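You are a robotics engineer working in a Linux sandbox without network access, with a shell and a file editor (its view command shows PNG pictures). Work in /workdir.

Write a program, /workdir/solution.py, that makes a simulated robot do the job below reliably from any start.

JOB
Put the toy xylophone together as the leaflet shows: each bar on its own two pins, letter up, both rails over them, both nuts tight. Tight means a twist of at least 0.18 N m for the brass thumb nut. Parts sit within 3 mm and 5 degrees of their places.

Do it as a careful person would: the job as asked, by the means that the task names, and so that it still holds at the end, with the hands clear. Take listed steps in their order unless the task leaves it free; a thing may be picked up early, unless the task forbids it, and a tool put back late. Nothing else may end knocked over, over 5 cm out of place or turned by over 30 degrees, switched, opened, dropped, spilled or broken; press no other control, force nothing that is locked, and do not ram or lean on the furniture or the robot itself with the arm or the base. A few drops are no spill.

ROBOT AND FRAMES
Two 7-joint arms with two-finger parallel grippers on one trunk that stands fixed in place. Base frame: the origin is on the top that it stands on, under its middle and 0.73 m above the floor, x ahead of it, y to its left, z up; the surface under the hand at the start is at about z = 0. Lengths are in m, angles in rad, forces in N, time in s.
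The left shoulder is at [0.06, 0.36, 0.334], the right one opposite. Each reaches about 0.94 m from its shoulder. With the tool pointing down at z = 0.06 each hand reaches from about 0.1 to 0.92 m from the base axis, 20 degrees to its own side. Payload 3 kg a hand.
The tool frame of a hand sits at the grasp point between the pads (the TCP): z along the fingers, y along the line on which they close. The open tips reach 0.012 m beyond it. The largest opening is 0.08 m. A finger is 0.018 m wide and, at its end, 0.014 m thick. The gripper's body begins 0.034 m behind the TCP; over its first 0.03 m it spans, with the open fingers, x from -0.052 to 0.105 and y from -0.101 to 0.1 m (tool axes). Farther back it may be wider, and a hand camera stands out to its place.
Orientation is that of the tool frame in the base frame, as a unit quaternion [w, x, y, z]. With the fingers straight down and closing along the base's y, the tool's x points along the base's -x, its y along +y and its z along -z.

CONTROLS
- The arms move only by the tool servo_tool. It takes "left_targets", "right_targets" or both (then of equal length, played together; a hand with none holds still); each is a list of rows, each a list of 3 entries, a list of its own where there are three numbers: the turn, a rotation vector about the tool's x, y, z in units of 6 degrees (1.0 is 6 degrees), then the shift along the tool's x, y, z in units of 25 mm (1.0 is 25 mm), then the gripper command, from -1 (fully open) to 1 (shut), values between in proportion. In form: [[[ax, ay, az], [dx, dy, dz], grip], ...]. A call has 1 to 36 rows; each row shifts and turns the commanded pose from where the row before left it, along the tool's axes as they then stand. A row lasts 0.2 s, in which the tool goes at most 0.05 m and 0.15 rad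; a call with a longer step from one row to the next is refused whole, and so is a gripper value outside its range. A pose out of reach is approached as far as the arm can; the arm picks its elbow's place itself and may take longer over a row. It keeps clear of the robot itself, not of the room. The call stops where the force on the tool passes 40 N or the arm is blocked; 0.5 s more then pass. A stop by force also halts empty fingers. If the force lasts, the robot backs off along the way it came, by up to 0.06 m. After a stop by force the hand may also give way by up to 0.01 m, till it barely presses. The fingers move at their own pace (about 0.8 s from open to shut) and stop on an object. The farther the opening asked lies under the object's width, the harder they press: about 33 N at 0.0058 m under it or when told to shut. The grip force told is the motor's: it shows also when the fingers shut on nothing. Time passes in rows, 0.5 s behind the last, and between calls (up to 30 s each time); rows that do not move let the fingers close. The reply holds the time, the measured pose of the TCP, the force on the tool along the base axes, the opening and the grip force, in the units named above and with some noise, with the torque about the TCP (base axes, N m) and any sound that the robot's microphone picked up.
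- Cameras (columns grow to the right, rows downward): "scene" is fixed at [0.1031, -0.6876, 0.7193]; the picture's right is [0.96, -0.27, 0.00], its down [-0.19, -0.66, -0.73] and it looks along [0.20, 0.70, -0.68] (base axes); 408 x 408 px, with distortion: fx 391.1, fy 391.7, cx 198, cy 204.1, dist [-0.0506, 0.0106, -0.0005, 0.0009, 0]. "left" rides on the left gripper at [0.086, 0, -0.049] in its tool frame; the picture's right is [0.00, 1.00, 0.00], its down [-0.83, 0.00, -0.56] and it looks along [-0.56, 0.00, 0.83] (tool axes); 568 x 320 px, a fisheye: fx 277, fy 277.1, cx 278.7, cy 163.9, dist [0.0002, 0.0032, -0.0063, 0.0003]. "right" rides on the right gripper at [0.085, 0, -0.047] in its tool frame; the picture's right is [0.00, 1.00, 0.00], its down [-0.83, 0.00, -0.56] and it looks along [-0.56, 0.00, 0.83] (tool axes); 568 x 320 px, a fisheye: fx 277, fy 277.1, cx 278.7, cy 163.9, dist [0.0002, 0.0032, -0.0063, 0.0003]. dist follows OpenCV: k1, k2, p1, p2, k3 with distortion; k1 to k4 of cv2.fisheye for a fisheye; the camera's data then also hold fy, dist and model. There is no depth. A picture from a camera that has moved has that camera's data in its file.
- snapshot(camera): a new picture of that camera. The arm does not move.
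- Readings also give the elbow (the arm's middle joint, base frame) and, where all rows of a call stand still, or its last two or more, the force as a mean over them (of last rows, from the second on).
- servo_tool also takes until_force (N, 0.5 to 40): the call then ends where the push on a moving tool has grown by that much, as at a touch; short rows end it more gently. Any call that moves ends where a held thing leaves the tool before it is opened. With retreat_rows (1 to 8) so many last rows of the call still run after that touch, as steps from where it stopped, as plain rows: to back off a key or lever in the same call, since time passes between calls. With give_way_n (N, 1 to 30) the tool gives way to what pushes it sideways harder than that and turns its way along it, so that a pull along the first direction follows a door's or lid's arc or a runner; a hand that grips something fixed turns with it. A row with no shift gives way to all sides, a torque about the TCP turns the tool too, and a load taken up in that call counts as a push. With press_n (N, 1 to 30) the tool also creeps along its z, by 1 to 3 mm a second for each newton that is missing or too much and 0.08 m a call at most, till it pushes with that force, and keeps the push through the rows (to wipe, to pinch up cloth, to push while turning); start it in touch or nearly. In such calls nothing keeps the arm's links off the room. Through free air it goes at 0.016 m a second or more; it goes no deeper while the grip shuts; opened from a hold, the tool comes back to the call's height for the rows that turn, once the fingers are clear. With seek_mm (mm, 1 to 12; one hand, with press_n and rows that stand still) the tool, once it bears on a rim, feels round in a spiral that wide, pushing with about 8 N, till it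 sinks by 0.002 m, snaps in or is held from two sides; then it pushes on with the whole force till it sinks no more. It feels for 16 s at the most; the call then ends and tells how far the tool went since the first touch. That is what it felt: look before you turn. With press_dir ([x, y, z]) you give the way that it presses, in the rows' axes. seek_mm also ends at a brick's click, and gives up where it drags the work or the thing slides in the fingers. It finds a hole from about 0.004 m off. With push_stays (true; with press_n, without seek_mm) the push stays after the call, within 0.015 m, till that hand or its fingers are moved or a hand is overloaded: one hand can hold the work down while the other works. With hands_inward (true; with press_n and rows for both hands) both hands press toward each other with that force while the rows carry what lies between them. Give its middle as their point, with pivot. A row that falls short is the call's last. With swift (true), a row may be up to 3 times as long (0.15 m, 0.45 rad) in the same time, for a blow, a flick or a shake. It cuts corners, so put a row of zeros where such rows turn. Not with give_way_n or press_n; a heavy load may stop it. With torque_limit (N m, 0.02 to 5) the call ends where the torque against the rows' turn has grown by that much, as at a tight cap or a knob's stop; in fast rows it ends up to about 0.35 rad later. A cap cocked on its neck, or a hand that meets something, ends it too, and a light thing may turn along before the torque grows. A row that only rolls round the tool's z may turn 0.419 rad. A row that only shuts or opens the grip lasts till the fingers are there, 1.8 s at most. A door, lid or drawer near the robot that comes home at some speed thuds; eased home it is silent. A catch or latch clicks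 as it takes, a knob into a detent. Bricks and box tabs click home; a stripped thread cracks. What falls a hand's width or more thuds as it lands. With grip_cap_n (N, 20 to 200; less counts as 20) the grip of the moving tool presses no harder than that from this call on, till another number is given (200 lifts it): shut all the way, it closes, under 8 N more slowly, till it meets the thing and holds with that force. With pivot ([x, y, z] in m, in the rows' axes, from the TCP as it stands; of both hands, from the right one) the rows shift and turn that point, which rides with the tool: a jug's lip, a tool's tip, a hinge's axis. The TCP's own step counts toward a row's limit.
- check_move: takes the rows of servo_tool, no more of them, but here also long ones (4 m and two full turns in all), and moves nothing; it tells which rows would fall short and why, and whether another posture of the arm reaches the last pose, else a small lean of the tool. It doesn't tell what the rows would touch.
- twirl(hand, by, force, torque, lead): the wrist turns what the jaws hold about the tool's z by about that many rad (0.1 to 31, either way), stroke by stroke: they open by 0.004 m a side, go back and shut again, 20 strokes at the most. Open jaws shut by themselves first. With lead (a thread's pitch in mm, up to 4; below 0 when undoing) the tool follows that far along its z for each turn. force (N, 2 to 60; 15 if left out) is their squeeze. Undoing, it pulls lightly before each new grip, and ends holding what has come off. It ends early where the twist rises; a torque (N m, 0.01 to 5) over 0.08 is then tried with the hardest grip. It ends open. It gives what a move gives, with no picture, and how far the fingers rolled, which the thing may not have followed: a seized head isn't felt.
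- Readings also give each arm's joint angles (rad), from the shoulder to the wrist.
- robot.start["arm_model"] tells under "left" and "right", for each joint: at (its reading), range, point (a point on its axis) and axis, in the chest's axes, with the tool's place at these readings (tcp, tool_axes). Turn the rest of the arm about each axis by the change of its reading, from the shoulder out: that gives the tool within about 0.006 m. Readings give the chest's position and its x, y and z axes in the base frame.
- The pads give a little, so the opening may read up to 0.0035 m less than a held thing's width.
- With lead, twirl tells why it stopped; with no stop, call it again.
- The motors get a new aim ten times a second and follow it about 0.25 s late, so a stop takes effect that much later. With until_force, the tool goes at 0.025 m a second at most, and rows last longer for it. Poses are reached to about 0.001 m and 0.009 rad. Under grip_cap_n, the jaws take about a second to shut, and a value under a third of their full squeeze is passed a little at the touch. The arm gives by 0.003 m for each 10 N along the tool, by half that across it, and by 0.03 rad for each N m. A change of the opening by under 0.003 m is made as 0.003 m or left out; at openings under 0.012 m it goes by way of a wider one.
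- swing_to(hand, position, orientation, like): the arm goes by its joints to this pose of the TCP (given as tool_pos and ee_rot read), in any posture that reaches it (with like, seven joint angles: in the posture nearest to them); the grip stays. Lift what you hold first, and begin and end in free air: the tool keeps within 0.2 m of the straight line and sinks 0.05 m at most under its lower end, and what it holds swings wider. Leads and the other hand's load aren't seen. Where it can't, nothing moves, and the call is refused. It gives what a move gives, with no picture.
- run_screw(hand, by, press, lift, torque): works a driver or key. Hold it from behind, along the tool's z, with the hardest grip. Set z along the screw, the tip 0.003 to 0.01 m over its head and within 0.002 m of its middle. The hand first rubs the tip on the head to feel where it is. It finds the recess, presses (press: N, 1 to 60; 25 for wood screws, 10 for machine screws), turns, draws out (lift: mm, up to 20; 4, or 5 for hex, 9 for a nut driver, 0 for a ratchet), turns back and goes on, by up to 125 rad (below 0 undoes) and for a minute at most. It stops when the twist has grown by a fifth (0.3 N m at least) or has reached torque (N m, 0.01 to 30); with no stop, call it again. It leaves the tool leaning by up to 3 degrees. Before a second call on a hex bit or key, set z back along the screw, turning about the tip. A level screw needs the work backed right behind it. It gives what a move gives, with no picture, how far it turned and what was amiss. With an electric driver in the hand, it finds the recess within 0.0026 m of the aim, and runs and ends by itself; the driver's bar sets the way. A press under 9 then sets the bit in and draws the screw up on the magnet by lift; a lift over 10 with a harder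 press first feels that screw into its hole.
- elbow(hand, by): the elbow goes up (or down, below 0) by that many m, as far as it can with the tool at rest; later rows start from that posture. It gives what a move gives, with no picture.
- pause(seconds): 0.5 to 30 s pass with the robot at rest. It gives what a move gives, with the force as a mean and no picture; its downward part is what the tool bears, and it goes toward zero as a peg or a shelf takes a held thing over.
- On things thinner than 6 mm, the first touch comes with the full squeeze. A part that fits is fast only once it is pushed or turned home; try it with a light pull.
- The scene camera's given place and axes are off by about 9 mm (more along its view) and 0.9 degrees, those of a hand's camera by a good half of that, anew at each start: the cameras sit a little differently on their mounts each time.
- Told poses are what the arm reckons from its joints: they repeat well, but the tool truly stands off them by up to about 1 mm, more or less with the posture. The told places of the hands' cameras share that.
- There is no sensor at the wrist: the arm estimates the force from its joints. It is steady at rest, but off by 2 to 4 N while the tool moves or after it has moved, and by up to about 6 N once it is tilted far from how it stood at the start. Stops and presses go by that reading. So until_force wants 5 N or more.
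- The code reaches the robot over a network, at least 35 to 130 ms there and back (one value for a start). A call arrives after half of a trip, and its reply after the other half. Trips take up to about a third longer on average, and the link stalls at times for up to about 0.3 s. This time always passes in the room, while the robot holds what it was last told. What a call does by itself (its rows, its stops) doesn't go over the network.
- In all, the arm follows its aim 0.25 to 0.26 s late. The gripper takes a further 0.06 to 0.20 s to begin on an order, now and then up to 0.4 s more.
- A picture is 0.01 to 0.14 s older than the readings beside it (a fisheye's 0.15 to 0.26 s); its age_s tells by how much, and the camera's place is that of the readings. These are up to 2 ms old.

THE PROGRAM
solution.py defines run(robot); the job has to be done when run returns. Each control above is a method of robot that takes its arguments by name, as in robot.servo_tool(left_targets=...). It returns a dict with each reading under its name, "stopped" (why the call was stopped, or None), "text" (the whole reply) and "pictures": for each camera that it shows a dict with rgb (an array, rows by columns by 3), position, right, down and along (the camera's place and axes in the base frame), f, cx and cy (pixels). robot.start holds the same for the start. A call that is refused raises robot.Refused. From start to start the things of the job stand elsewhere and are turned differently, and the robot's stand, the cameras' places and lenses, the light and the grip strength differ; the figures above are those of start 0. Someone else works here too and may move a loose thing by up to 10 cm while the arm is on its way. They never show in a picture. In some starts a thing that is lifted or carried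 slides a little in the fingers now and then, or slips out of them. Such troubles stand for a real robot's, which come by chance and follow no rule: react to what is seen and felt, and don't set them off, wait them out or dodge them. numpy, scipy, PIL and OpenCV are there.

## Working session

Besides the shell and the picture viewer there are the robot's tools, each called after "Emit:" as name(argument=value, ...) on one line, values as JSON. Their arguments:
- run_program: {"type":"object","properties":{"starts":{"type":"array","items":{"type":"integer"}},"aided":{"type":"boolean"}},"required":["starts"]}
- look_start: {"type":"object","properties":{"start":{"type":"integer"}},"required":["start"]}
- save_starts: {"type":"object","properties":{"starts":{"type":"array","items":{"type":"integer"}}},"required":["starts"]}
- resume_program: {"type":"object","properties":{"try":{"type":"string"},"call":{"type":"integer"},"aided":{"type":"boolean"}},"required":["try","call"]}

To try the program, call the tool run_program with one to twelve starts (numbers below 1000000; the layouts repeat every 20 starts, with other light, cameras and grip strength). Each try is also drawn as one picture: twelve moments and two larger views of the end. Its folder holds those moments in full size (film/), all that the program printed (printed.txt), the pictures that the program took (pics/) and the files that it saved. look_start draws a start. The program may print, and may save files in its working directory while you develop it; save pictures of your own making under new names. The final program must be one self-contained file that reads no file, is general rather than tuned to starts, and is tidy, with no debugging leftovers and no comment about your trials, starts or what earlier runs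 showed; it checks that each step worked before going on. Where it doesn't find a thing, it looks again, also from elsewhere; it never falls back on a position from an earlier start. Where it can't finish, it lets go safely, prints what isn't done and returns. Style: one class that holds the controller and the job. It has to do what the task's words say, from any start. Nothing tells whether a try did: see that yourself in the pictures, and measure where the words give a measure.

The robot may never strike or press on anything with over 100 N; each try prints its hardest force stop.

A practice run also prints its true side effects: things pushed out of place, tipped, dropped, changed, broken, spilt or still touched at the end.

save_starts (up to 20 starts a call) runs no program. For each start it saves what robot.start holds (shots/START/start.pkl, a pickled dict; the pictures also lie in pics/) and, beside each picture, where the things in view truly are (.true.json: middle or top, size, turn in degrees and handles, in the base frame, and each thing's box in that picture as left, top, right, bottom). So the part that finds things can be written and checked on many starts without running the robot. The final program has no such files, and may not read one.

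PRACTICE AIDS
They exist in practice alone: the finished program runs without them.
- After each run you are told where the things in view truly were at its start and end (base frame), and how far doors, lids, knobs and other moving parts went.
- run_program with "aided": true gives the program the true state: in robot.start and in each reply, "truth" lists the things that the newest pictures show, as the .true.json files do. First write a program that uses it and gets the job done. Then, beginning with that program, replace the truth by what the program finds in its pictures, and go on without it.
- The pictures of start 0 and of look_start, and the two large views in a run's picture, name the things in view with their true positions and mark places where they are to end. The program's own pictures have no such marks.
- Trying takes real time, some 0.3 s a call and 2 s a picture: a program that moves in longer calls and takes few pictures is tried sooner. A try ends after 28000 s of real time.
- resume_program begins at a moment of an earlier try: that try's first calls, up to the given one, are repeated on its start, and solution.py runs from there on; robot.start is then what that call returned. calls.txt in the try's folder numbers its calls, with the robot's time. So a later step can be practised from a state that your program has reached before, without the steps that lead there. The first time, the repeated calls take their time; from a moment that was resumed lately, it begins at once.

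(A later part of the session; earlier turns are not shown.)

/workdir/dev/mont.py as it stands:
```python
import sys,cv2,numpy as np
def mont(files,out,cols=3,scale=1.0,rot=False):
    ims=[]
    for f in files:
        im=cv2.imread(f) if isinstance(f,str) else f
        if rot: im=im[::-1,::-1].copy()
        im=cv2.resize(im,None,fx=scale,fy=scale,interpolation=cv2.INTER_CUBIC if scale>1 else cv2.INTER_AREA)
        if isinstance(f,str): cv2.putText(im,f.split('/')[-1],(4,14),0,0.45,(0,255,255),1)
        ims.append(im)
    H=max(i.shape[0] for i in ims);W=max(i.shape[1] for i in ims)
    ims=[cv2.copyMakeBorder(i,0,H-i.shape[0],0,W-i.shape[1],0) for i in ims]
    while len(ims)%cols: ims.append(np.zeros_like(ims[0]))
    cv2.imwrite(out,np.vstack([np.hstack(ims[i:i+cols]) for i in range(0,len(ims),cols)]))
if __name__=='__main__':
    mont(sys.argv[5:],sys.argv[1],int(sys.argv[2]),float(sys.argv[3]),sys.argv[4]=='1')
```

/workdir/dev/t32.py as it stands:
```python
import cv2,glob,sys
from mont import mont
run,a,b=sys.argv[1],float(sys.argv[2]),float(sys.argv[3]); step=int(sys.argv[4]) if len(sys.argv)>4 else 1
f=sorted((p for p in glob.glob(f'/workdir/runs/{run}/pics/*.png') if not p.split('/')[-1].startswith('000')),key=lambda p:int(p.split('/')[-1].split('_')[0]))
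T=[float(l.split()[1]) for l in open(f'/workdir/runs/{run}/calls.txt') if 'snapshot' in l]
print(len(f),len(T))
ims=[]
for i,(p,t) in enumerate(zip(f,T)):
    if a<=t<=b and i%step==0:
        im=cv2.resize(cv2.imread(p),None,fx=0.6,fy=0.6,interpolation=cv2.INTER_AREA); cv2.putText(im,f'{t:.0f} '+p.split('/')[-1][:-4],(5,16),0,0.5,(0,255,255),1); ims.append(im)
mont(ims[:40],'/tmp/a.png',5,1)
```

View /tmp/a.png

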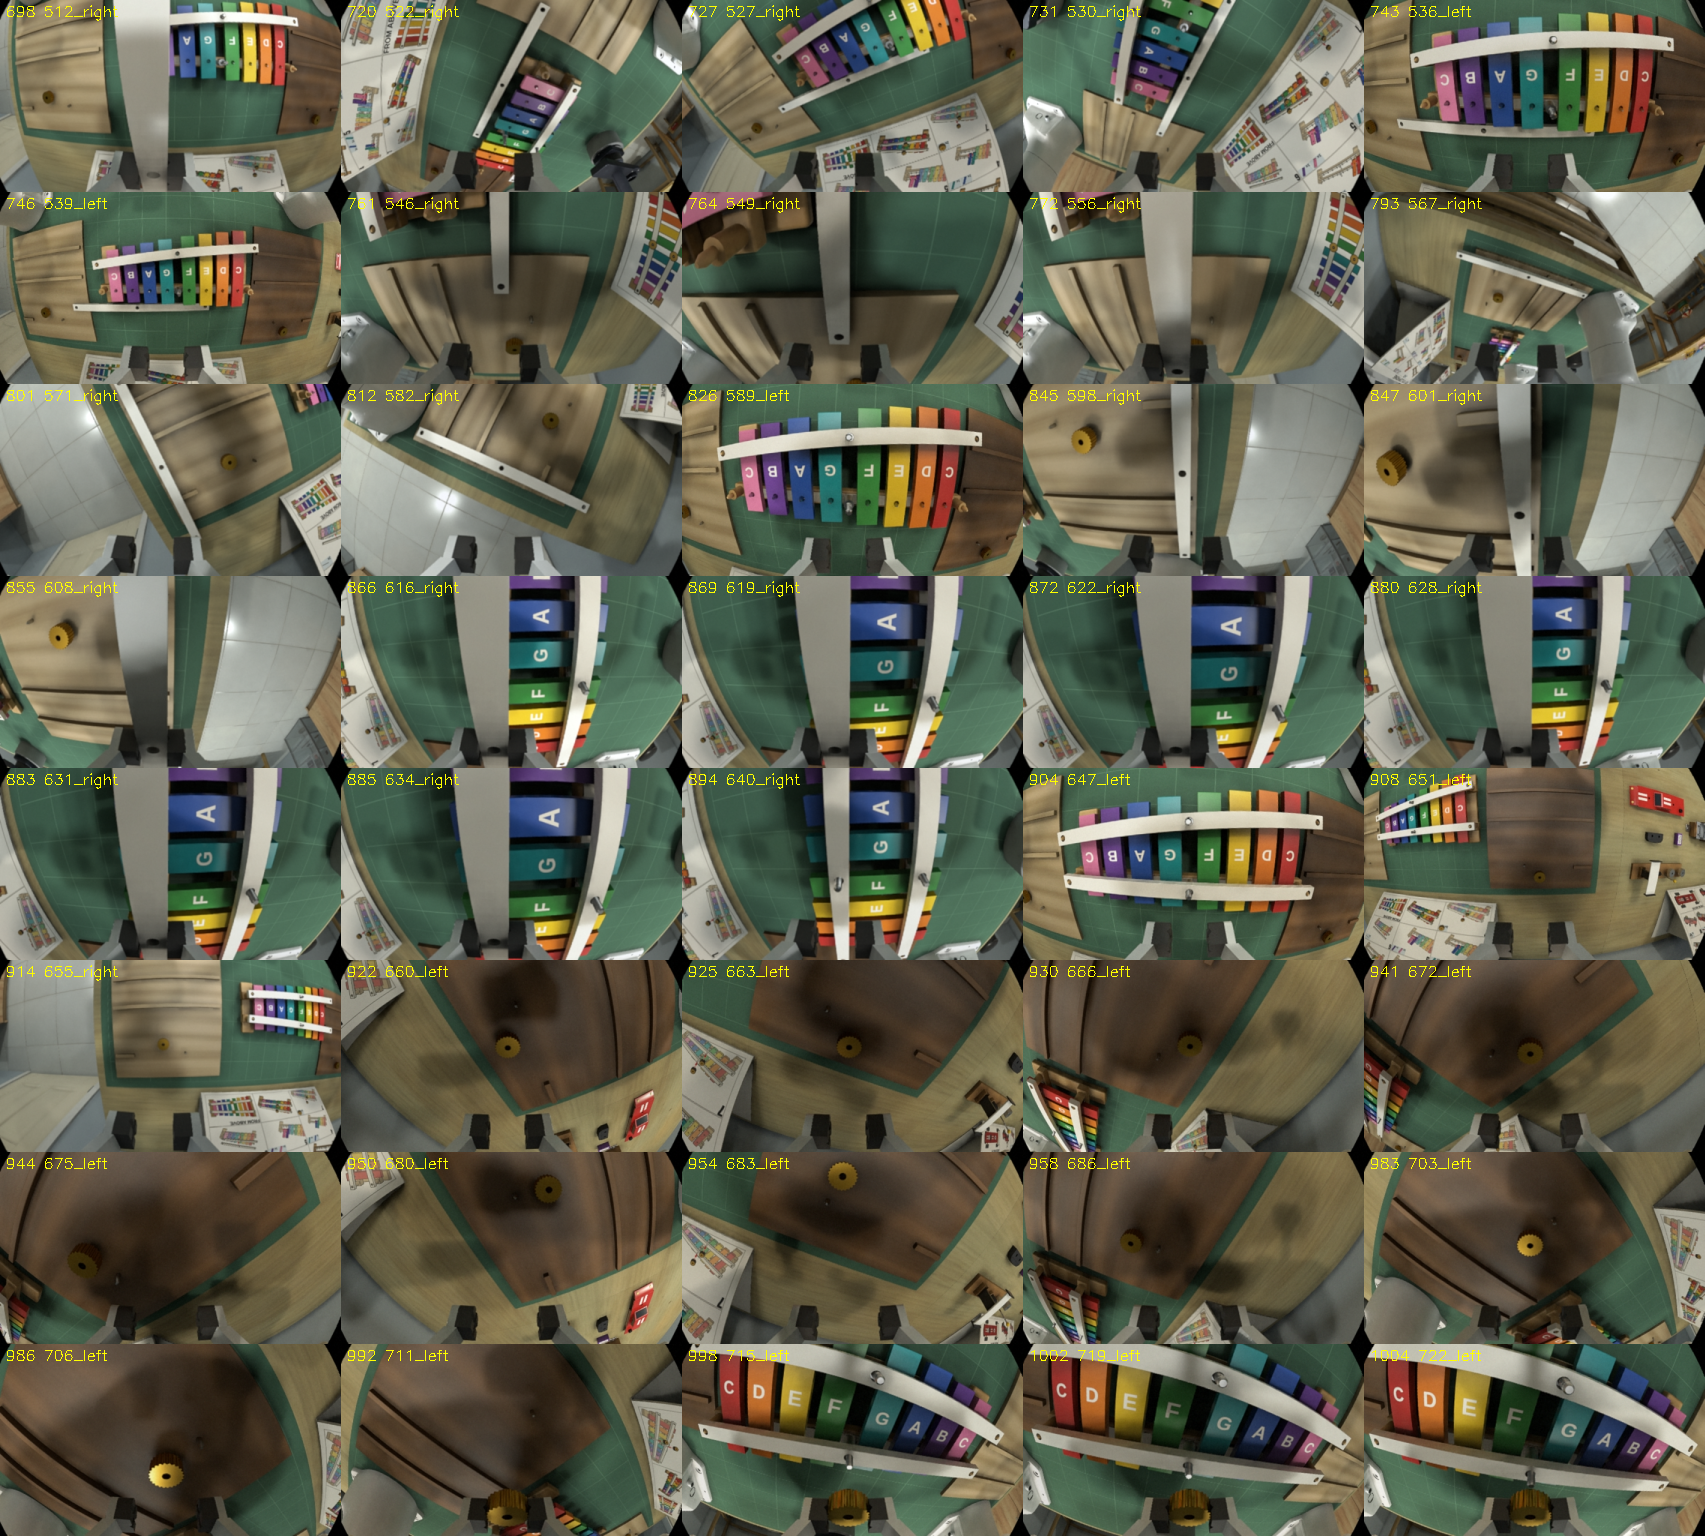

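```bash
cd /workdir/dev; awk '$2>575 && $2<722' ../runs/035_start101/calls.txt | awk '{printf "%s:%s ", $2,$4}'; echo; python3 t32.py 035_start101 480 725
```

```text
576.5:swing_to 577.6:pause 577.6:snapshot 579.7:servo_tool 580.7:pause 580.8:snapshot 582.2:servo_tool 583.3:pause 583.4:snapshot 584.4:servo_tool 587.4:servo_tool 588.9:servo_tool 590.5:servo_tool 591.5:pause 591.6:snapshot 593.7:swing_to 595.5:swing_to 597.3:swing_to 603.3:swing_to 605.0:swing_to 606.6:swing_to 608.7:swing_to 609.4:servo_tool 610.5:pause 610.6:snapshot 612.4:servo_tool 613.4:pause 613.5:snapshot 615.9:servo_tool 617.1:servo_tool 619.1:servo_tool 621.0:servo_tool 622.1:pause 622.2:snapshot 624.2:servo_tool 655.0:servo_tool 678.0:swing_to 679.9:swing_to 681.1:swing_to 682.8:swing_to 684.4:swing_to 686.1:swing_to 687.6:swing_to 689.0:swing_to 690.0:swing_to 692.8:swing_to 693.7:swing_to 694.6:swing_to 697.2:swing_to 698.3:pause 698.3:snapshot 708.0:swing_to 709.3:swing_to 710.3:swing_to 712.4:servo_tool 714.6:servo_tool 715.6:servo_tool 717.4:servo_tool 719.4:swing_to 720.5:pause 720.5:snapshot 
142 142
```

View /tmp/a.png

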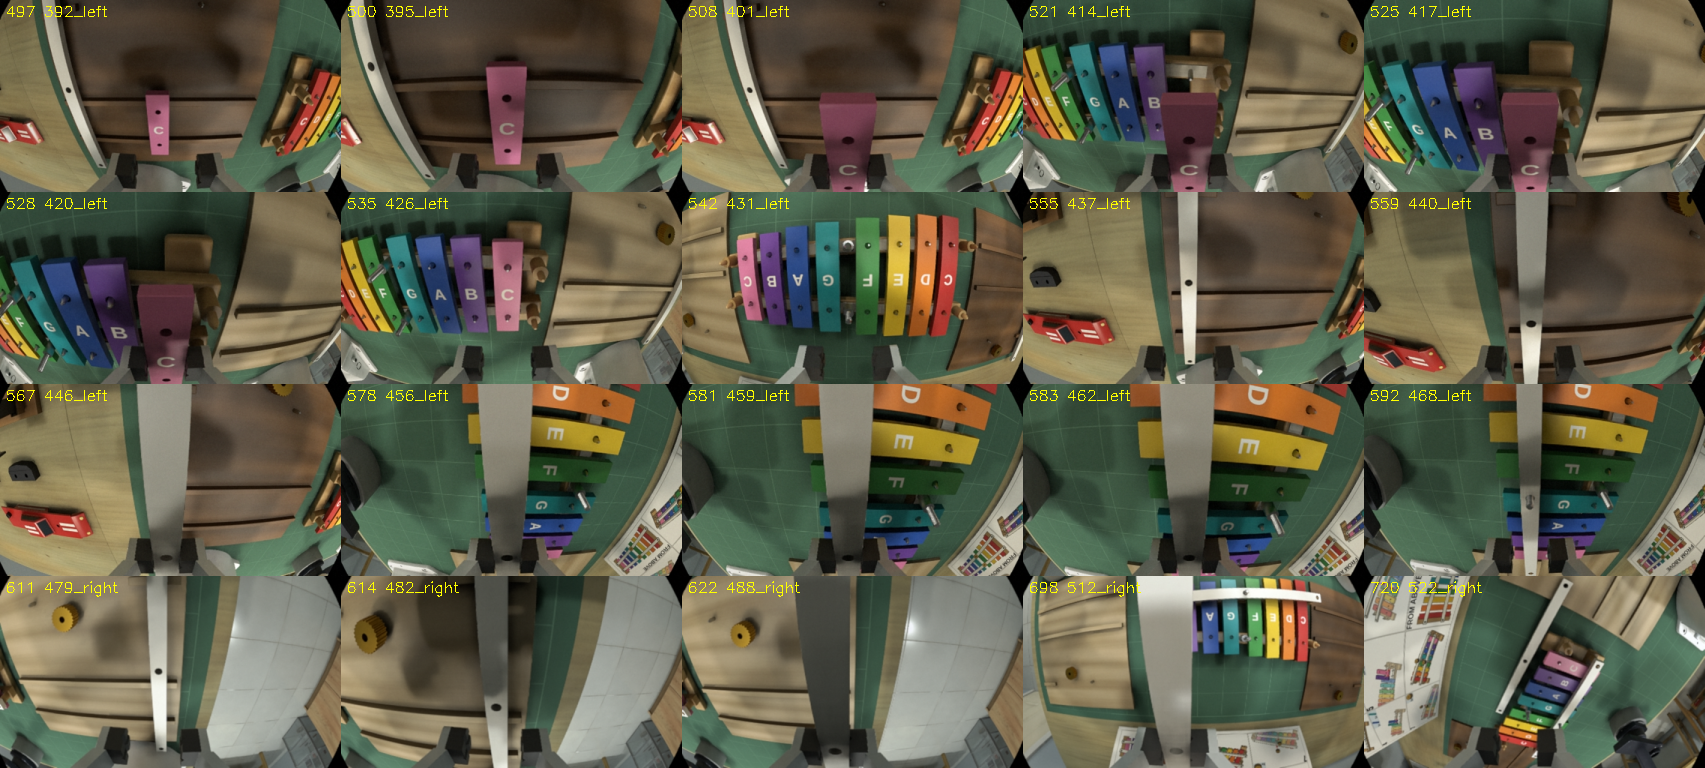

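```bash
cd /workdir/dev; ls; wc -l src/*; diff -r src src_v8; cat final.sh; cat mk.sh
```

```text
base.py
cam.py
e1.py
e2.py
e3.py
e4.py
e5.py
ed.py
final.sh
final_v8.py
geo.py
kin.py
m1.py
m10.py
m11.py
m12.py
m2.py
m3.py
m4.py
m5.py
m6.py
m7.py
m8.py
m9.py
mk.sh
mont.py
off.py
pf.py
src
src_v1
src_v2
src_v3
src_v4
src_v5
src_v6
src_v7
src_v8
sum.sh
sum2.py
t1.py
t10.py
t11.py
t12.py
t13.py
t14.py
t15.py
t16.py
t17.py
t18.py
t19.py
t2.py
t20.py
t21.py
t22.py
t23.py
t24.py
t25.py
t26.py
t27.py
t28.py
t29.py
t3.py
t30.py
t31.py
t32.py
t4.py
t5.py
t6.py
t7.py
t8.py
t9.py
v.sh
vis0.py
wrap.py
  530 src/a_head.py
  398 src/b_job.py
  323 src/c_job.py
  178 src/d_job.py
   10 src/e_run.py
 1439 total
diff -r src/c_job.py src_v8/c_job.py
202d201
<             grip.pose = inverse(part.pose) @ goal
#!/bin/bash
cd /workdir/dev; python3 - <<'P'
import glob
a,b,c,d,e=[open(f).read().strip('\n') for f in sorted(glob.glob('src/[a-e]_*.py'))]
open('/workdir/solution.py','w').write(a+'\n\n\n# ---------------------------------------------------------------- the robot\n\n'+b+'\n\n'+c+'\n\n'+d+'\n\n\n'+e+'\n')
P
python3 -m py_compile /workdir/solution.py
#!/bin/bash
# usage: mk.sh main_file   (dev build)
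cd /workdir/dev; cat src/[a-d]_*.py wrap.py $1 > ../solution.py; python3 -m py_compile ../solution.py
```

```bash
cd /workdir/dev; cat src/a_head.py src/b_job.py
```

```text
"""Puts the toy xylophone together: eight tone bars, two keeper rails and two thumb nuts.

Things are found by colour and outline in the hand cameras' pictures and then measured by fitting
their shapes to the edges there. Poses are 4 x 4 matrices in the base frame, in m and rad.
"""
from itertools import product
from types import SimpleNamespace as Record

import cv2
import numpy as np
from scipy import ndimage
from scipy.optimize import minimize
from scipy.spatial.transform import Rotation

X, Y, Z = np.eye(3)
MM = 0.001
DEG = np.pi / 180
SIDES = {"left": 1, "right": -1}
TIP = 12 * MM               # the finger tips' reach beyond the TCP
HOVER = 0.115               # the TCP's height from which the hand goes down
CLEAR = 0.078               # the height above which a hand or its load is clear of the toy
BITE = 6.5 * MM             # how far down a bar's or rail's sides the finger tips go
NUT_BITE = 10.5 * MM        # and how far down a nut's
GRAIN = 2.5 * MM            # the cells of the maps in which things are searched for
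THREAD = 12 * np.pi         # how far a nut runs free from its stud's lead-in down to the rail
TIGHT = 0.22                # the twist that a nut has to stand, in N m
GENTLY = {"step": 0.004, "until_force": 8}
LOOKOUTS = [(0.36, 0.01), (0.33, 0.3), (0.33, -0.3), (0.2, -0.1), (0.2, 0.1), (0.46, 0.25), (0.46, -0.25),
            (0.33, 0.45), (0.33, -0.45)]

# The toy. The frame's x runs from its wide to its narrow end.
BARS = [("red", "C", 151, -119.5), ("orange", "D", 144, -86.5), ("yellow", "E", 137, -53.5),
        ("green", "F", 130, -20.5), ("teal", "G", 122, 20.5), ("blue", "A", 115, 53.5),
        ("purple", "B", 108, 86.5), ("pink", "C", 101, 119.5)]   # colour, letter, length, place
TAPER = 0.0579
LEAN = 27 * DEG             # the leaflet's, from upright
FELT_TOP, PIN_TOP, POST_TOP, DOWEL_TOP, STUD_TOP = 31.0, 46.5, 47.5, 59.0, 69.0
BOARD_TOP, PEG_TOP = 8.0, 30.0      # of the boards on which the parts come

# Each material's colours, from shaded to glossy, as (log R/G, log B/G, log brightness).
TONES = {name: np.array(ends) for name, ends in {
    "red": [(1.05, -0.06, 4.3), (0.45, -0.03, 5.1)],
    "orange": [(0.58, -0.98, 4.4), (0.36, -0.30, 5.1)],
    "yellow": [(0.18, -0.95, 4.7), (0.07, -0.38, 5.3)],
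    "green": [(-0.72, -0.66, 4.1), (-0.22, -0.22, 5.3)],
    "teal": [(-0.90, 0.03, 4.0), (-0.30, 0.00, 5.1)],
    "blue": [(-0.42, 0.58, 4.3), (-0.08, 0.26, 5.2)],
    "purple": [(0.40, 0.74, 4.1), (0.08, 0.21, 5.3)],
    "pink": [(0.53, 0.26, 4.7), (0.27, 0.16, 5.3)],
    "brass": [(0.24, -0.75, 3.1), (0.25, -1.15, 4.6)],
    "mirrored": [(0.20, -0.70, 2.9), (-0.20, -0.72, 2.9)],     # brass in which the mat shows
    "white": [(0.01, -0.07, 4.7), (0.01, -0.04, 5.4)],
    "wood": [(0.16, -0.28, 4.2), (0.21, -0.40, 5.0)],
    "board": [(0.20, -0.20, 3.5), (0.11, -0.27, 4.6)],
    "mat": [(-0.35, -0.19, 3.6), (-0.30, -0.15, 4.7)],
    "steel": [(-0.03, -0.02, 3.8), (-0.03, -0.02, 4.5)],
    "dark": [(0.00, 0.00, 2.4), (0.00, 0.00, 3.8)]}.items()}


def unit(v):
    return v / (np.linalg.norm(v, axis=-1, keepdims=True) + 1e-12)


def pose(place=(0, 0, 0), turn=(0, 0, 0)):
    """The pose with this place and this rotation vector."""
    matrix = np.eye(4)
    matrix[:3, :3], matrix[:3, 3] = Rotation.from_rotvec(turn).as_matrix(), place
    return matrix


def inverse(matrix):
    return np.linalg.inv(matrix)


def carry(matrix, points):
    return points @ matrix[:3, :3].T + matrix[:3, 3]


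def turn_of(matrix):
    return Rotation.from_matrix(matrix[..., :3, :3]).as_rotvec()


def yaw_of(matrix):
    return np.arctan2(matrix[1, 0], matrix[0, 0])


def tilt_of(matrix):
    return np.arccos(np.clip(matrix[2, 2], -1, 1))


def level(matrix, height):
    """The pose laid flat at this height."""
    return pose([*matrix[:2, 3], height], Z * yaw_of(matrix))


def raised(matrix, by):
    return pose(Z * by) @ matrix


def angle_of(matrix):
    return np.linalg.norm(turn_of(matrix))


def grid(xs, ys, zs):
    return np.stack(np.meshgrid(xs, ys, zs, indexing="ij"), -1)


AS_IT_IS = np.eye(4)
HALF_TURN = pose(turn=Z * np.pi)
DOWNWARD = pose(turn=Y * np.pi)


# ---------------------------------------------------------------- shapes

def solid(kind, stuff, centre, size, yaw=0.0, rim=0.0):
    """A box, a plate (only its top's edges show), a rod, a drum or a hole's mouth; in mm."""
    return Record(kind=kind, stuff=stuff, pose=pose(np.array(centre) * MM, Z * yaw),
                  half=np.array(size) * MM / 2, rim=rim * MM, trust=1.0)


def upright(kind, stuff, x, y, foot, top, width):
    return solid(kind, stuff, [x, y, (foot + top) / 2], [width, width, top - foot])


def mouths(places, half_height, width):
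    """The upper and lower mouths of holes that go through a part."""
    both = [solid("mouth", "dark", [x, 0, half_height], [width, width, 0]) for x in places * 2]
    for mouth in both[len(places):]:
        mouth.pose = pose(turn=X * np.pi) @ mouth.pose
    return both


def beam_y(x):
    return 34.8 - TAPER * x


def thing(name, kind, solids, looks, height, **more):
    """Something to be found. Its pose is None till then; height is where its top is expected.

    A part also has its seat on the frame, and the heights above that at which it meets its pins
    (entry) and at which the hand lets go of it (drop).
    """
    return Record(name=name, kind=kind, solids=solids, looks=looks, height=height * MM,
                  pose=None, home=None, done=False, loose=kind == "nut", misses=[], **more)


def make_frame():
    solids = [solid("box", "wood", [x, 0, 8], [31, length, 12], rim=2)
              for x, length in ((-135.3, 160), (135.3, 120))]
    for side in (-1, 1):
        middle, yaw = side * beam_y(0), -side * np.arctan(TAPER)
        solids += [solid("box", "wood", [0, middle, 21], [312, 17.7, 14], yaw, rim=2),
                   solid("plate", "white", [0, middle, FELT_TOP - 1.2], [268, 12, 2.4], yaw),
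                   upright("rod", "steel", 0, middle, FELT_TOP, POST_TOP, 10.6),
                   upright("rod", "steel", 0, middle, POST_TOP, STUD_TOP, 6)]
        solids += [upright("rod", "steel", x, side * beam_y(x), FELT_TOP, PIN_TOP - 1.5, 4.2)
                   for *_, x in BARS]
        for x in (-145.7, 145.7):
            solids += [upright("rod", "wood", x, side * beam_y(x), 28, POST_TOP, 12.7),
                       upright("rod", "wood", x, side * beam_y(x), POST_TOP, DOWEL_TOP - 3, 6)]
    return thing("frame", "frame", solids, {"wood", "white"}, 28)


def make_bar(colour, letter, length, x):
    solids = [solid("box", colour, [0, 0, 0], [length, 24, 9], rim=0.7)]
    solids += mouths([-beam_y(x), beam_y(x)], 4.5, 5.7)
    seat = pose(np.array([x, 0, FELT_TOP + 4.5]) * MM, Z * np.pi / 2)
    looks = {colour, "brass"} if colour == "yellow" else {colour}
    return thing(colour + " bar", "bar", solids, looks, 25, seat=seat, letter=letter,
                 entry=(PIN_TOP - FELT_TOP) * MM, drop=BITE + 1.5 * MM)


def make_rail(side):
    solids = [solid("plate", "white", [0, 0, 0], [310, 16, 9])] + mouths([-146, 0, 146], 4.5, 7.3)
    seat = pose(np.array([0, side * beam_y(0), POST_TOP + 4.5]) * MM, Z * -side * np.arctan(TAPER))
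    return thing("keeper rail", "rail", solids, {"white", "steel"}, 25, seat=seat,
                 entry=(STUD_TOP - POST_TOP) * MM, drop=1 * MM)


def make_nut(side):
    solids = [upright("drum", "brass", 0, 0, -2.8, 9, 25.2), upright("drum", "brass", 0, 0, -9, -2.8, 12)]
    seat = pose(np.array([0, side * beam_y(0), POST_TOP + 18]) * MM)
    return thing("thumb nut", "nut", solids + mouths([0], 9, 6.3), {"brass", "mirrored", "yellow"}, 18,
                 seat=seat, entry=(STUD_TOP - POST_TOP - 9) * MM, drop=7.5 * MM, turned=0.0)


def make_leaflet():
    """The leaflet, found by its lower margin. Its x points away from the robot, the way the sheet leans."""
    sheet = solid("box", "white", [67, 0, 132], [14, 430, 305])
    sheet.pose = sheet.pose @ pose(turn=Y * LEAN)
    margin = solid("plate", "white", [12, 0, 0], [24, 442, 0])
    return thing("leaflet", "leaflet", [margin], {"white", "steel"}, 0, sheet=sheet)


MAST_FOOT = upright("rod", "dark", 0, 0, 0, 95, 70)


def finger_solids(opening):
    reach = opening / MM / 2
    return [solid("box", "dark", [0, side * (reach + out), z], size) for side in (-1, 1)
            for out, z, size in ((8.5, 1, [22, 20, 26]), (20, -27, [30, 40, 36]))]


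def shows_no_holes(part):
    """Whether this is a rail on its edge: its holes are then lost in the shade of its sides."""
    return part.kind == "rail" and abs(part.pose[2, 1]) > 0.7


def settled(part):
    """The part's pose without a lean so slight that it is more likely a flaw of the measurement."""
    up = part.pose[2, :3]
    if part.kind == "nut":
        return part.pose if abs(up[2]) < np.cos(8 * DEG) else pose(part.pose[:3, 3], X * np.pi * (up[2] < 0))
    lean = (np.arctan2(-up[1], up[2]) + np.pi / 4) % (np.pi / 2) - np.pi / 4
    return part.pose @ pose(turn=X * lean * (abs(lean) < 5 * DEG))


def top_grip(part, along=0.0):
    """The tool's pose, in the part's axes, in which it holds the upright part from above."""
    return pose([along, 0, 9 * MM + TIP - NUT_BITE if part.kind == "nut" else 4.5 * MM + TIP - BITE]) @ DOWNWARD


def side_grips(part):
    """Grips on a bar or a rail as (tool's pose in its axes, width, dislike): square to it, and more upright."""
    up, half, rail = part.pose[2, :3], part.solids[0].half, part.kind == "rail"
    plumb, slope = np.arctan2(-up[1], up[2]), np.arcsin(up[0])
    square, shares = np.round(plumb / (np.pi / 2)) * np.pi / 2, np.linspace(-0.9, 0.9, 15)
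    lean = abs(plumb - square)
    for askew, pitch in product([0, *np.arange(lean, 16 * DEG, -12 * DEG)], {0, slope * (abs(slope) > 16 * DEG)}):
        rolled = pose(turn=X * (square + np.copysign(askew, plumb - square)))
        corners = np.abs(carry(inverse(rolled), half * [[0, 1, 1], [0, 1, -1]]))
        top, (_, across, widest_at) = corners[:, 2].max(), corners[corners[:, 1].argmax()]
        bite = min(top + widest_at + 3 * MM, 20 * MM) if askew else BITE
        deepest = 4.5 * MM if rail and square == askew == 0 else 0
        for along, deeper in product(shares * np.abs(shares) ** 0.5 * half[0], {0, deepest}):
            grip = rolled @ pose([along, 0, top - bite - deeper], Y * pitch) @ pose(TIP * Z) @ DOWNWARD
            yield grip, 2 * across, (abs(along) / (0.01 if rail else 0.02) + 5 * (abs(along) > 0.045)
                                     + (deeper < deepest) + 3 * (askew + abs(pitch))
                                     + 6 * max(0, lean - askew - 20 * DEG))


def nut_grips(nut):
    """Grips on a nut as (tool's pose in its axes, width, dislike): on its head's rim or, if need be, by its ends."""
    up, head, width = nut.pose[2, :3], pose(3 * MM * Z), 2 * nut.solids[0].half[0]
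    high_side, from_head = np.arctan2(up[1], up[0]), inverse(head) @ top_grip(nut)
    if abs(up[2]) > 0.96:
        tips = (nut.pose @ head)[2, 3] + from_head[2, 3] - TIP
        from_head = raised(from_head, max(0, (BOARD_TOP + 1.5) * MM - tips) * (up[2] > 0))
        slants = [(side, np.pi * (up[2] < 0) + lean, 7 * abs(lean))
                  for side, lean in product(np.arange(0, 180, 45) * DEG, (0, -25 * DEG, 25 * DEG))]
    else:
        slants = [(high_side + aside, tilt_of(nut.pose) - lean, abs(tilt_of(nut.pose) - lean) + 0.5 * abs(aside))
                  for lean, aside in product(np.arange(-10, 41, 5) * DEG, np.arange(-24, 25, 12) * DEG)]
    for side, slant, dislike in slants:
        yield pose(turn=Z * side) @ head @ pose(turn=Y * slant) @ from_head, width, dislike
    if abs(up[2]) < 0.2:
        yield pose(turn=Z * high_side) @ pose(turn=Y * np.pi / 2) @ pose(turn=Z * np.pi / 2) @ from_head, 18 * MM, 2.5


def hand_points(opening):
    """Points on and between the finger tips' ends, and on the rest of the hand's underside, in the tool's axes."""
    tips = grid(np.linspace(-9, 9, 7) * MM, np.linspace(-1, 1, 24) * (opening / 2 + 14 * MM), TIP)
    backs = grid(np.linspace(-8, 8, 3) * MM, np.array([-1, 1]) * (opening / 2 + 19 * MM), -14 * MM)
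    body = grid(np.linspace(-0.03, 0.03, 9), np.linspace(-0.1, 0.1, 28), -0.034)
    camera = grid(np.linspace(-0.052, 0.105, 22), np.linspace(-0.025, 0.025, 8), -0.034)
    return tips.reshape(-1, 3), np.vstack([points.reshape(-1, 3) for points in (backs, body, camera)])


def lowest_point(solids):
    """The height of the lowest point of some boxes and drums."""
    drops = [s.half[0] * np.hypot(*s.pose[2, :2]) + s.half[2] * abs(s.pose[2, 2]) if s.kind == "drum"
             else np.abs(s.pose[2, :3]) @ s.half for s in solids]
    return min(s.pose[2, 3] - drop for s, drop in zip(solids, drops))


def placed(solids, matrix, **changes):
    return [Record(**{**vars(s), "pose": matrix @ s.pose, **changes}) for s in solids]


def grown(solids, by):
    return [Record(**{**vars(s), "half": s.half + by}) for s in solids]


def outline(shape, eye):
    """Points on a solid's outline as seen from the eye, with tangents and outward normals."""
    eye, half, pieces, lines = carry(inverse(shape.pose), eye), shape.half, [], []
    if shape.kind in ("rod", "drum"):
        slant = np.arccos(min(1.0, half[0] / (np.hypot(*eye[:2]) + 1e-9)))
        for angle in np.arctan2(eye[1], eye[0]) + np.array([-slant, slant]):
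            normal = np.array([np.cos(angle), np.sin(angle), 0])
            lines.append((normal * half[0], 2, normal))
    if shape.kind in ("drum", "mouth"):
        angles = np.linspace(0, 2 * np.pi, 48 if half[0] > 8 * MM else 20, endpoint=False)
        out = np.stack([np.cos(angles), np.sin(angles), 0 * angles], 1)
        for end in (1, -1) if shape.kind == "drum" else (1,):
            ring = out * half[0] + Z * end * half[2]
            if shape.kind == "mouth":
                shown, normals = unit(eye - ring)[:, 2] > 0.3, out
            else:
                shown = (end * eye[2] > half[2]) != (np.sum((eye - ring) * out, 1) > 0)
                normals = unit(out + Z * end)
            pieces.append((ring[shown], np.cross(Z, out)[shown], normals[shown]))
    if shape.kind in ("box", "plate"):
        top = max([*np.eye(3), *-np.eye(3)], key=lambda face: face @ shape.pose[2, :3])
        for axis, first, second in [(a, s, t) for a in range(3) for s in (-1, 1) for t in (-1, 1)]:
            corner = np.roll([0.0, first, second], axis)
            edge = corner * (half - shape.rim)
            if shape.kind == "plate":
                if corner @ top > 0:
                    lines.append((edge, axis, corner - top))
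            elif np.sum(corner * (eye - edge) > 0) == 1:
                normal = unit(np.cross(eye - edge, np.eye(3)[axis]))
                normal *= np.sign(normal @ corner)
                lines.append((edge + shape.rim * normal, axis, normal))
    for middle, axis, normal in lines:
        length, tangent = half[axis] - shape.rim - 1.5 * MM, np.eye(3)[axis]
        if length > 0:
< truncated lines 318-677 >
...and level; or None."""
        start, limits, loaded = self.posture(hand), self.arms[hand].limits, bool(self.load[hand])
        legs = int(distance(end - start) / (0.45 if loaded else 0.9) + shake) + 1
        each = 8 if loaded else 6
        shares = np.arange(each * legs + 1) / each
        blend = np.clip(1 - np.abs(shares[:, None] - np.arange(legs + 1)), 0, 1)

        def with_ends(flat):
            return np.vstack([start, flat.reshape(-1, 7), end])

        def cost_and_slope(flat):
            stops = with_ends(flat)
            probes = (blend @ stops)[:, None] + np.vstack([np.zeros(7), 1e-5 * np.eye(7)])
            cost, _, (tools, _, _) = self.risk(hand, probes.reshape(-1, 7))
            if loaded:
                cost += 8 * (1 + tools[:, 2, 2]) + ((tools[:, 2, 3] - HOVER) / 0.04) ** 2
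            cost, steps = cost.reshape(-1, 8) / each, np.diff(stops, axis=0)
            slope = blend.T @ (cost[:, 1:] - cost[:, :1]) / 1e-5
            pull = 2 * steps * JOINT_WEIGHTS ** 2
            return cost[:, 0].sum() + np.sum(pull * steps), (slope[1:-1] - 2 * np.diff(pull, axis=0)).ravel()

        flat = (np.linspace(start, end, legs + 1)[1:-1] + self.chance.normal(0, 0.3 * shake, 7)).ravel()
        if legs > 1:
            flat = minimize(cost_and_slope, flat, jac=True, method="L-BFGS-B", options={"maxiter": 80},
                            bounds=np.tile(limits.T + [0.08, -0.08], (legs - 1, 1))).x
        room = self.gaps(hand, blend @ with_ends(flat), CLEAR)[0]
        clear = np.all(room.min(1) > np.c_[room[:, [0, -1]], BERTHS / 2].min(1) - 2 * MM)
        return with_ends(flat)[1:] if clear else None

    def swing(self, hand, posture, splits=2):
        """Goes by the joints to the posture, in shorter swings if a long one is refused."""
        tool = forward(self.arms[hand], posture[None])[0][0]
        x, y, z, w = Rotation.from_matrix(tool[:3, :3]).as_quat()
        try:
            return self.call("swing_to", hand=hand, position=list(tool[:3, 3]), orientation=[w, x, y, z],
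                             like=list(posture))
        except self.robot.Refused:
            self.refused.append(posture)
            halves = (self.posture(hand) + posture) / 2, posture
            return splits > 0 and all(self.swing(hand, half, splits - 1) for half in halves)

    def go(self, hand, posture, tries):
        stops = self.route(hand, posture, min(tries, 2))
        return stops is not None and all(self.swing(hand, stop) for stop in stops)

    def travel(self, hand, goals, depth=0.0, dislike=None):
        """Takes the tool through free air to the best goal, or depth above it; gives its index, or None."""
        self.rise(hand)
        self.refused = self.fell_short[-6:]
        for tries in range(7):
            if self.load[hand] and not self.holds(hand):
                self.let_go(hand)
                break
            choices = self.choices(hand, goals, depth, dislike or [0] * len(goals))[:3 * tries + 1]
            if not choices:
                break
            if self.go(hand, choices[-1].posture, tries):
                return choices[-1].index
        return None

    def park(self, hand):
        """Takes an arm out of the other one's way; False if it found no way there."""
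        self.rise(hand)
        self.refused = []
        return distance(self.posture(hand) - REST) < 0.3 or any(self.go(hand, REST, tries) for tries in range(7))

    def holds(self, hand):
        part = self.load[hand]
        return bool(part) and 5 * MM < self.now[hand + "_opening"] < part.width + 3 * MM

    # ------------------------------------------------------------ seeing

    @staticmethod
    def told_camera(lens):
        axes = np.stack([lens["right"], lens["down"], lens["along"]], 1)
        return pose(lens["position"], turn_of(axes))

    def snap(self, hand, aim=None):
        self.call("pause", seconds=0.5)
        lens = self.robot.snapshot(camera=hand)["pictures"][hand]
        return Record(hand=hand, lens=lens, told=self.told_camera(lens), tool=self.tool(hand), aim=aim,
                      fingers=placed(finger_solids(self.now[hand + "_opening"]), self.tool(hand)))

    def camera(self, view):
        return view.told @ self.mount[view.hand]

    def project(self, view, points):
        return pixels(view.lens, carry(inverse(self.camera(view)), points))

    def viewpoint(self, hand, spot, yaw, height, lean=20 * DEG):
        """The tool's pose from which its camera, this high above the spot, looks at it."""
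        tool = pose(turn=Z * yaw) @ pose(turn=Y * lean) @ DOWNWARD
        camera = tool @ self.camera_in_tool[hand]
        sight = camera[:3, 2] - 0.08 * camera[:3, 1]
        tool[:3, 3] = spot + sight * height / sight[2] - camera[:3, 3]
        return tool

    def look(self, hand, spot, height, yaws=(0, 90, 180, -90), lean=20 * DEG):
        """A view of the spot from above, or None if the hand can't get there."""
        ways = list(product(yaws, (0, -15, 15, 30), (0, 0.06)))
        goals = [self.viewpoint(hand, spot, yaw * DEG, height + up, lean + more * DEG) for yaw, more, up in ways]
        index = self.travel(hand, goals, dislike=[abs(more) / 15 + up / 0.04 for _, more, up in ways])
        return None if index is None else self.snap(hand, spot)

    def others(self, subject):
        """The solids of all that is known to stand or lie on the table, but for the subject's."""
        lying = [other for other in (self.frame, *self.parts) if other.pose is not None and not other.done
                 and not any(other is this for this in (subject, *self.load.values()))]
        solids = [MAST_FOOT] + [s for other in lying for s in placed(other.solids, other.pose) if s.kind != "mouth"]
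        return solids + ([] if self.leaflet.pose is None else placed([self.leaflet.sheet], self.leaflet.pose))

    def surroundings(self, subject, view):
        """The solids that may hide the subject in the view or stand behind it."""
        solids, part = view.fingers + self.others(subject), self.load[view.hand]
        if part and part is not subject:
            solids += placed([s for s in part.solids if s.kind != "mouth"], view.tool @ part.in_hand)
        return solids

    def edges(self, subject, view, reach):
        """Points of the subject's outline that the view should show, and the edges found near them."""
        shapes = placed(subject.solids[:1] if shows_no_holes(subject) else subject.solids, subject.pose)
        eye = self.camera(view)[:3, 3]
        pieces = [outline(shape, eye) for shape in shapes]
        owner = np.repeat(np.arange(len(shapes)), [len(piece[0]) for piece in pieces])
        points, tangents, normals = (np.vstack(column) for column in zip(*pieces))
        spots = self.project(view, points)
        keep = in_picture(view.lens, spots)
        if keep.sum() < 5:
            return None
        owner, points, tangents, normals, spots = (a[keep] for a in (owner, points, tangents, normals, spots))
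        solids, own = shapes + self.surroundings(subject, view), (owner, np.arange(len(owner)))
        stuffs, seen = np.array([s.stuff for s in solids]), True
        for shift in (-0.7 * MM, 0.7 * MM):
            entries = ray_entries(eye, points + shift * normals, solids)
            entries[own] = np.inf
            seen &= entries.min(0) > 0.995
        behind = np.where(np.isfinite(entries.min(0)), stuffs[entries.argmin(0)],
                          "mat" if subject is self.frame else "")
        seen &= behind != stuffs[owner]
        across = unit(self.project(view, points + 1e-4 * tangents) - spots)[:, ::-1] * [1, -1]
        across *= np.sign(np.sum(across * (self.project(view, points + 1e-4 * normals) - spots), 1))[:, None]
        pairs = list(zip(stuffs[owner], behind))
        table = {pair: contrast(*pair) for pair in set(pairs)}
        offsets, strength = find_edges(view.lens, spots, across, np.array([table[p] for p in pairs]), reach)
        rates = np.stack([np.sum((self.project(view, points + 1e-5 * axis) - spots) * across, 1)
                          for axis in np.eye(3)], 1) / 1e-5
        trust = np.array([s.trust for s in shapes])[owner]
        return Record(points=points[seen], rates=rates[seen], offsets=offsets[seen], spots=spots[seen],
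                      strength=strength[seen], trust=trust[seen])

    def fit(self, subject, views, slack, reaches, calibrate=False):
        """Moves the subject, and the camera on its mount if asked, till its outline lies on the edges.

        slack is how far it may be off: mm along and degrees about its axes. Gives the share of the
        outline that has an edge on it in the end: of the edges that fix its x or its y, whichever is less.
        """
        give = np.r_[np.array(slack) * np.repeat([MM, DEG], 3),
                     np.array([4, 4, 8, 8, 8, 8]) * (1e-3 if calibrate else 1e-9)]
        moved, hand = np.zeros(12), views[0].hand
        for reach in reaches:
            found = [(view, self.edges(subject, view, reach)) for view in views]
            found = [(view, edges) for view, edges in found if edges]
            if sum(len(edges.points) for _, edges in found) < 15:
                return 0.0
            rates = np.vstack([np.hstack([self.twist_rates(subject.pose, edges),
                                          -self.twist_rates(self.camera(view), edges)])
                               for view, edges in found]) * give
            offsets, strength, trust = (np.concatenate([getattr(edges, name) for _, edges in found])
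                                        for name in ("offsets", "strength", "trust"))
            step = np.zeros(12)
            for width in (1.0, 0.5, 0.25):
                weights = strength * trust / (1 + ((offsets - rates @ step) / (width * reach)) ** 2) / reach ** 2
                step = np.linalg.solve(rates.T @ (weights[:, None] * rates) + np.eye(12),
                                       rates.T @ (weights * offsets) - moved)
            moved += step
            subject.pose = subject.pose @ pose(*np.split((step * give)[:6], 2))
            if calibrate:
                self.mount[hand] = self.mount[hand] @ pose(*np.split((step * give)[6:], 2))
        matched = (strength > 0) / (1 + ((offsets - rates @ step) / 2.5) ** 2)
        telling = trust[:, None] * unit(rates[:, :2] / give[:2])[:, give[:2] >= MM] ** 4
        return float(np.min(matched @ telling / (telling.sum(0) + 1)))

    @staticmethod
    def twist_rates(body, edges):
        """How the edges' offsets change as a body shifts along and turns about its own axes."""
        rates = edges.rates @ body[:3, :3]
        return np.hstack([rates, np.cross(carry(inverse(body), edges.points), rates)])

    def shows(self, subject, view, points):
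        """How much the view looks like the subject at each point, from -0.4 up; 0 where it can't tell."""
        spots, eye = self.project(view, points), self.camera(view)[:3, 3]
        seen = in_picture(view.lens, spots)
        for shape in self.surroundings(subject, view):
            if shape.kind != "rod" and (shape.stuff in subject.looks or shape.pose[2, 3] > CLEAR):
                seen[seen] = np.isinf(ray_entries(eye, points[seen], grown([shape], 2 * MM))[0])
        columns, rows = np.moveaxis(np.round(spots).astype(int) * seen[..., None], -1, 0)
        shown = likeness(view.lens["rgb"].astype(float), subject.looks) - 0.4
        if subject.kind == "rail":      # the floor and the robot are as pale, but broader
            broad = ndimage.minimum_filter(ndimage.uniform_filter(shown, 5), 33) > 0
            shown[ndimage.maximum_filter(broad, 41) & (shown > 0)] = 0
        return shown[rows, columns] * seen

    def map_of(self, subject, view):
        """Points all over the table at the subject's height, and how much they look like it."""
        points = grid(np.arange(0.0, 0.68, GRAIN), np.arange(-0.62, 0.66, GRAIN), subject.height)[:, :, 0]
        steep = unit(self.camera(view)[:3, 3] - points)[..., 2] > 0.42
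        return points, (self.shows(subject, view, points) * steep).astype(np.float32)

    def search(self, subject, view, within=0.26):
        """Level poses near the view's aim where it shows the subject's colours and shape, best first."""
        points, shown = self.map_of(subject, view)
        if subject.kind == "nut":       # or any small hidden patch would pass for one
            shown[shown == 0] = -0.4
        first, last = {"frame": (0, 360), "leaflet": (-24, 25), "nut": (0, 1)}.get(subject.kind, (0, 180))
        yaws = np.arange(first, last, 3) * DEG
        scores = np.array([cv2.filter2D(shown, -1, footprint(subject.solids, yaw),
                                        borderType=cv2.BORDER_CONSTANT) for yaw in yaws])
        best, found = scores.max(0) * (np.linalg.norm(points - view.aim, axis=-1) < within), []
        drop = subject.height if subject is self.frame else subject.solids[0].half[2]
        while len(found) < 8 and best.max() > 0.15:
            at = np.unravel_index(best.argmax(), best.shape)
            yaw = yaws[scores[:, at[0], at[1]].argmax()]
            found.append(Record(score=best[at], pose=pose(points[at] - Z * drop, Z * yaw)))
            best[np.linalg.norm(points - points[at], axis=-1) < 0.014] = 0
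        return found

    def hulls(self, part, views):
        """The largest lumps of points near the part's last place that all the views show in its colours."""
        reach = np.arange(-1, 1, 0.02) * (part.solids[0].half[0] + 0.035)
        points = grid(part.pose[0, 3] + reach, part.pose[1, 3] + reach, np.arange(0, CLEAR, 2 * MM))
        inside, votes = np.ones(points.shape[:3], bool), np.zeros(points.shape[:3])
        for view in views:
            shown = self.shows(part, view, points[inside])
            votes[inside] += shown > 0
            inside[inside] = shown >= 0
        inside &= votes >= 2
        lumps, _ = ndimage.label(ndimage.binary_dilation(inside, iterations=1 if part.kind == "nut" else 3))
        sizes = np.bincount(lumps[inside], minlength=1)
        return [points[inside & (lumps == label)] for label in np.argsort(-sizes)[:3] if sizes[label] >= 50]

    def read_letter(self, bar, views):
        """Turns the bar's pose the way that its letter stands; with none to be seen, that is underneath."""
        face, sign = grid(*[np.arange(10, -10, -0.25) * MM] * 2, 4.5 * MM)[:, :, 0], glyph(bar.letter)
        ways = [bar.pose @ over @ turn for over in (AS_IT_IS, DOWNWARD) for turn in (AS_IT_IS, HALF_TURN)]
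        best, bar.pose = 0.55, max(ways, key=tilt_of)
        for way, view in product(ways, views):
            if unit(carry(inverse(way), self.camera(view)[:3, 3]))[2] > 0.3:
                paleness = np.log(colours_at(view.lens, self.project(view, carry(way, face))).min(-1) + 8)
                score = cv2.matchTemplate(paleness, sign, cv2.TM_CCOEFF_NORMED).max()
                if score > best:
                    best, bar.pose = score, way
```

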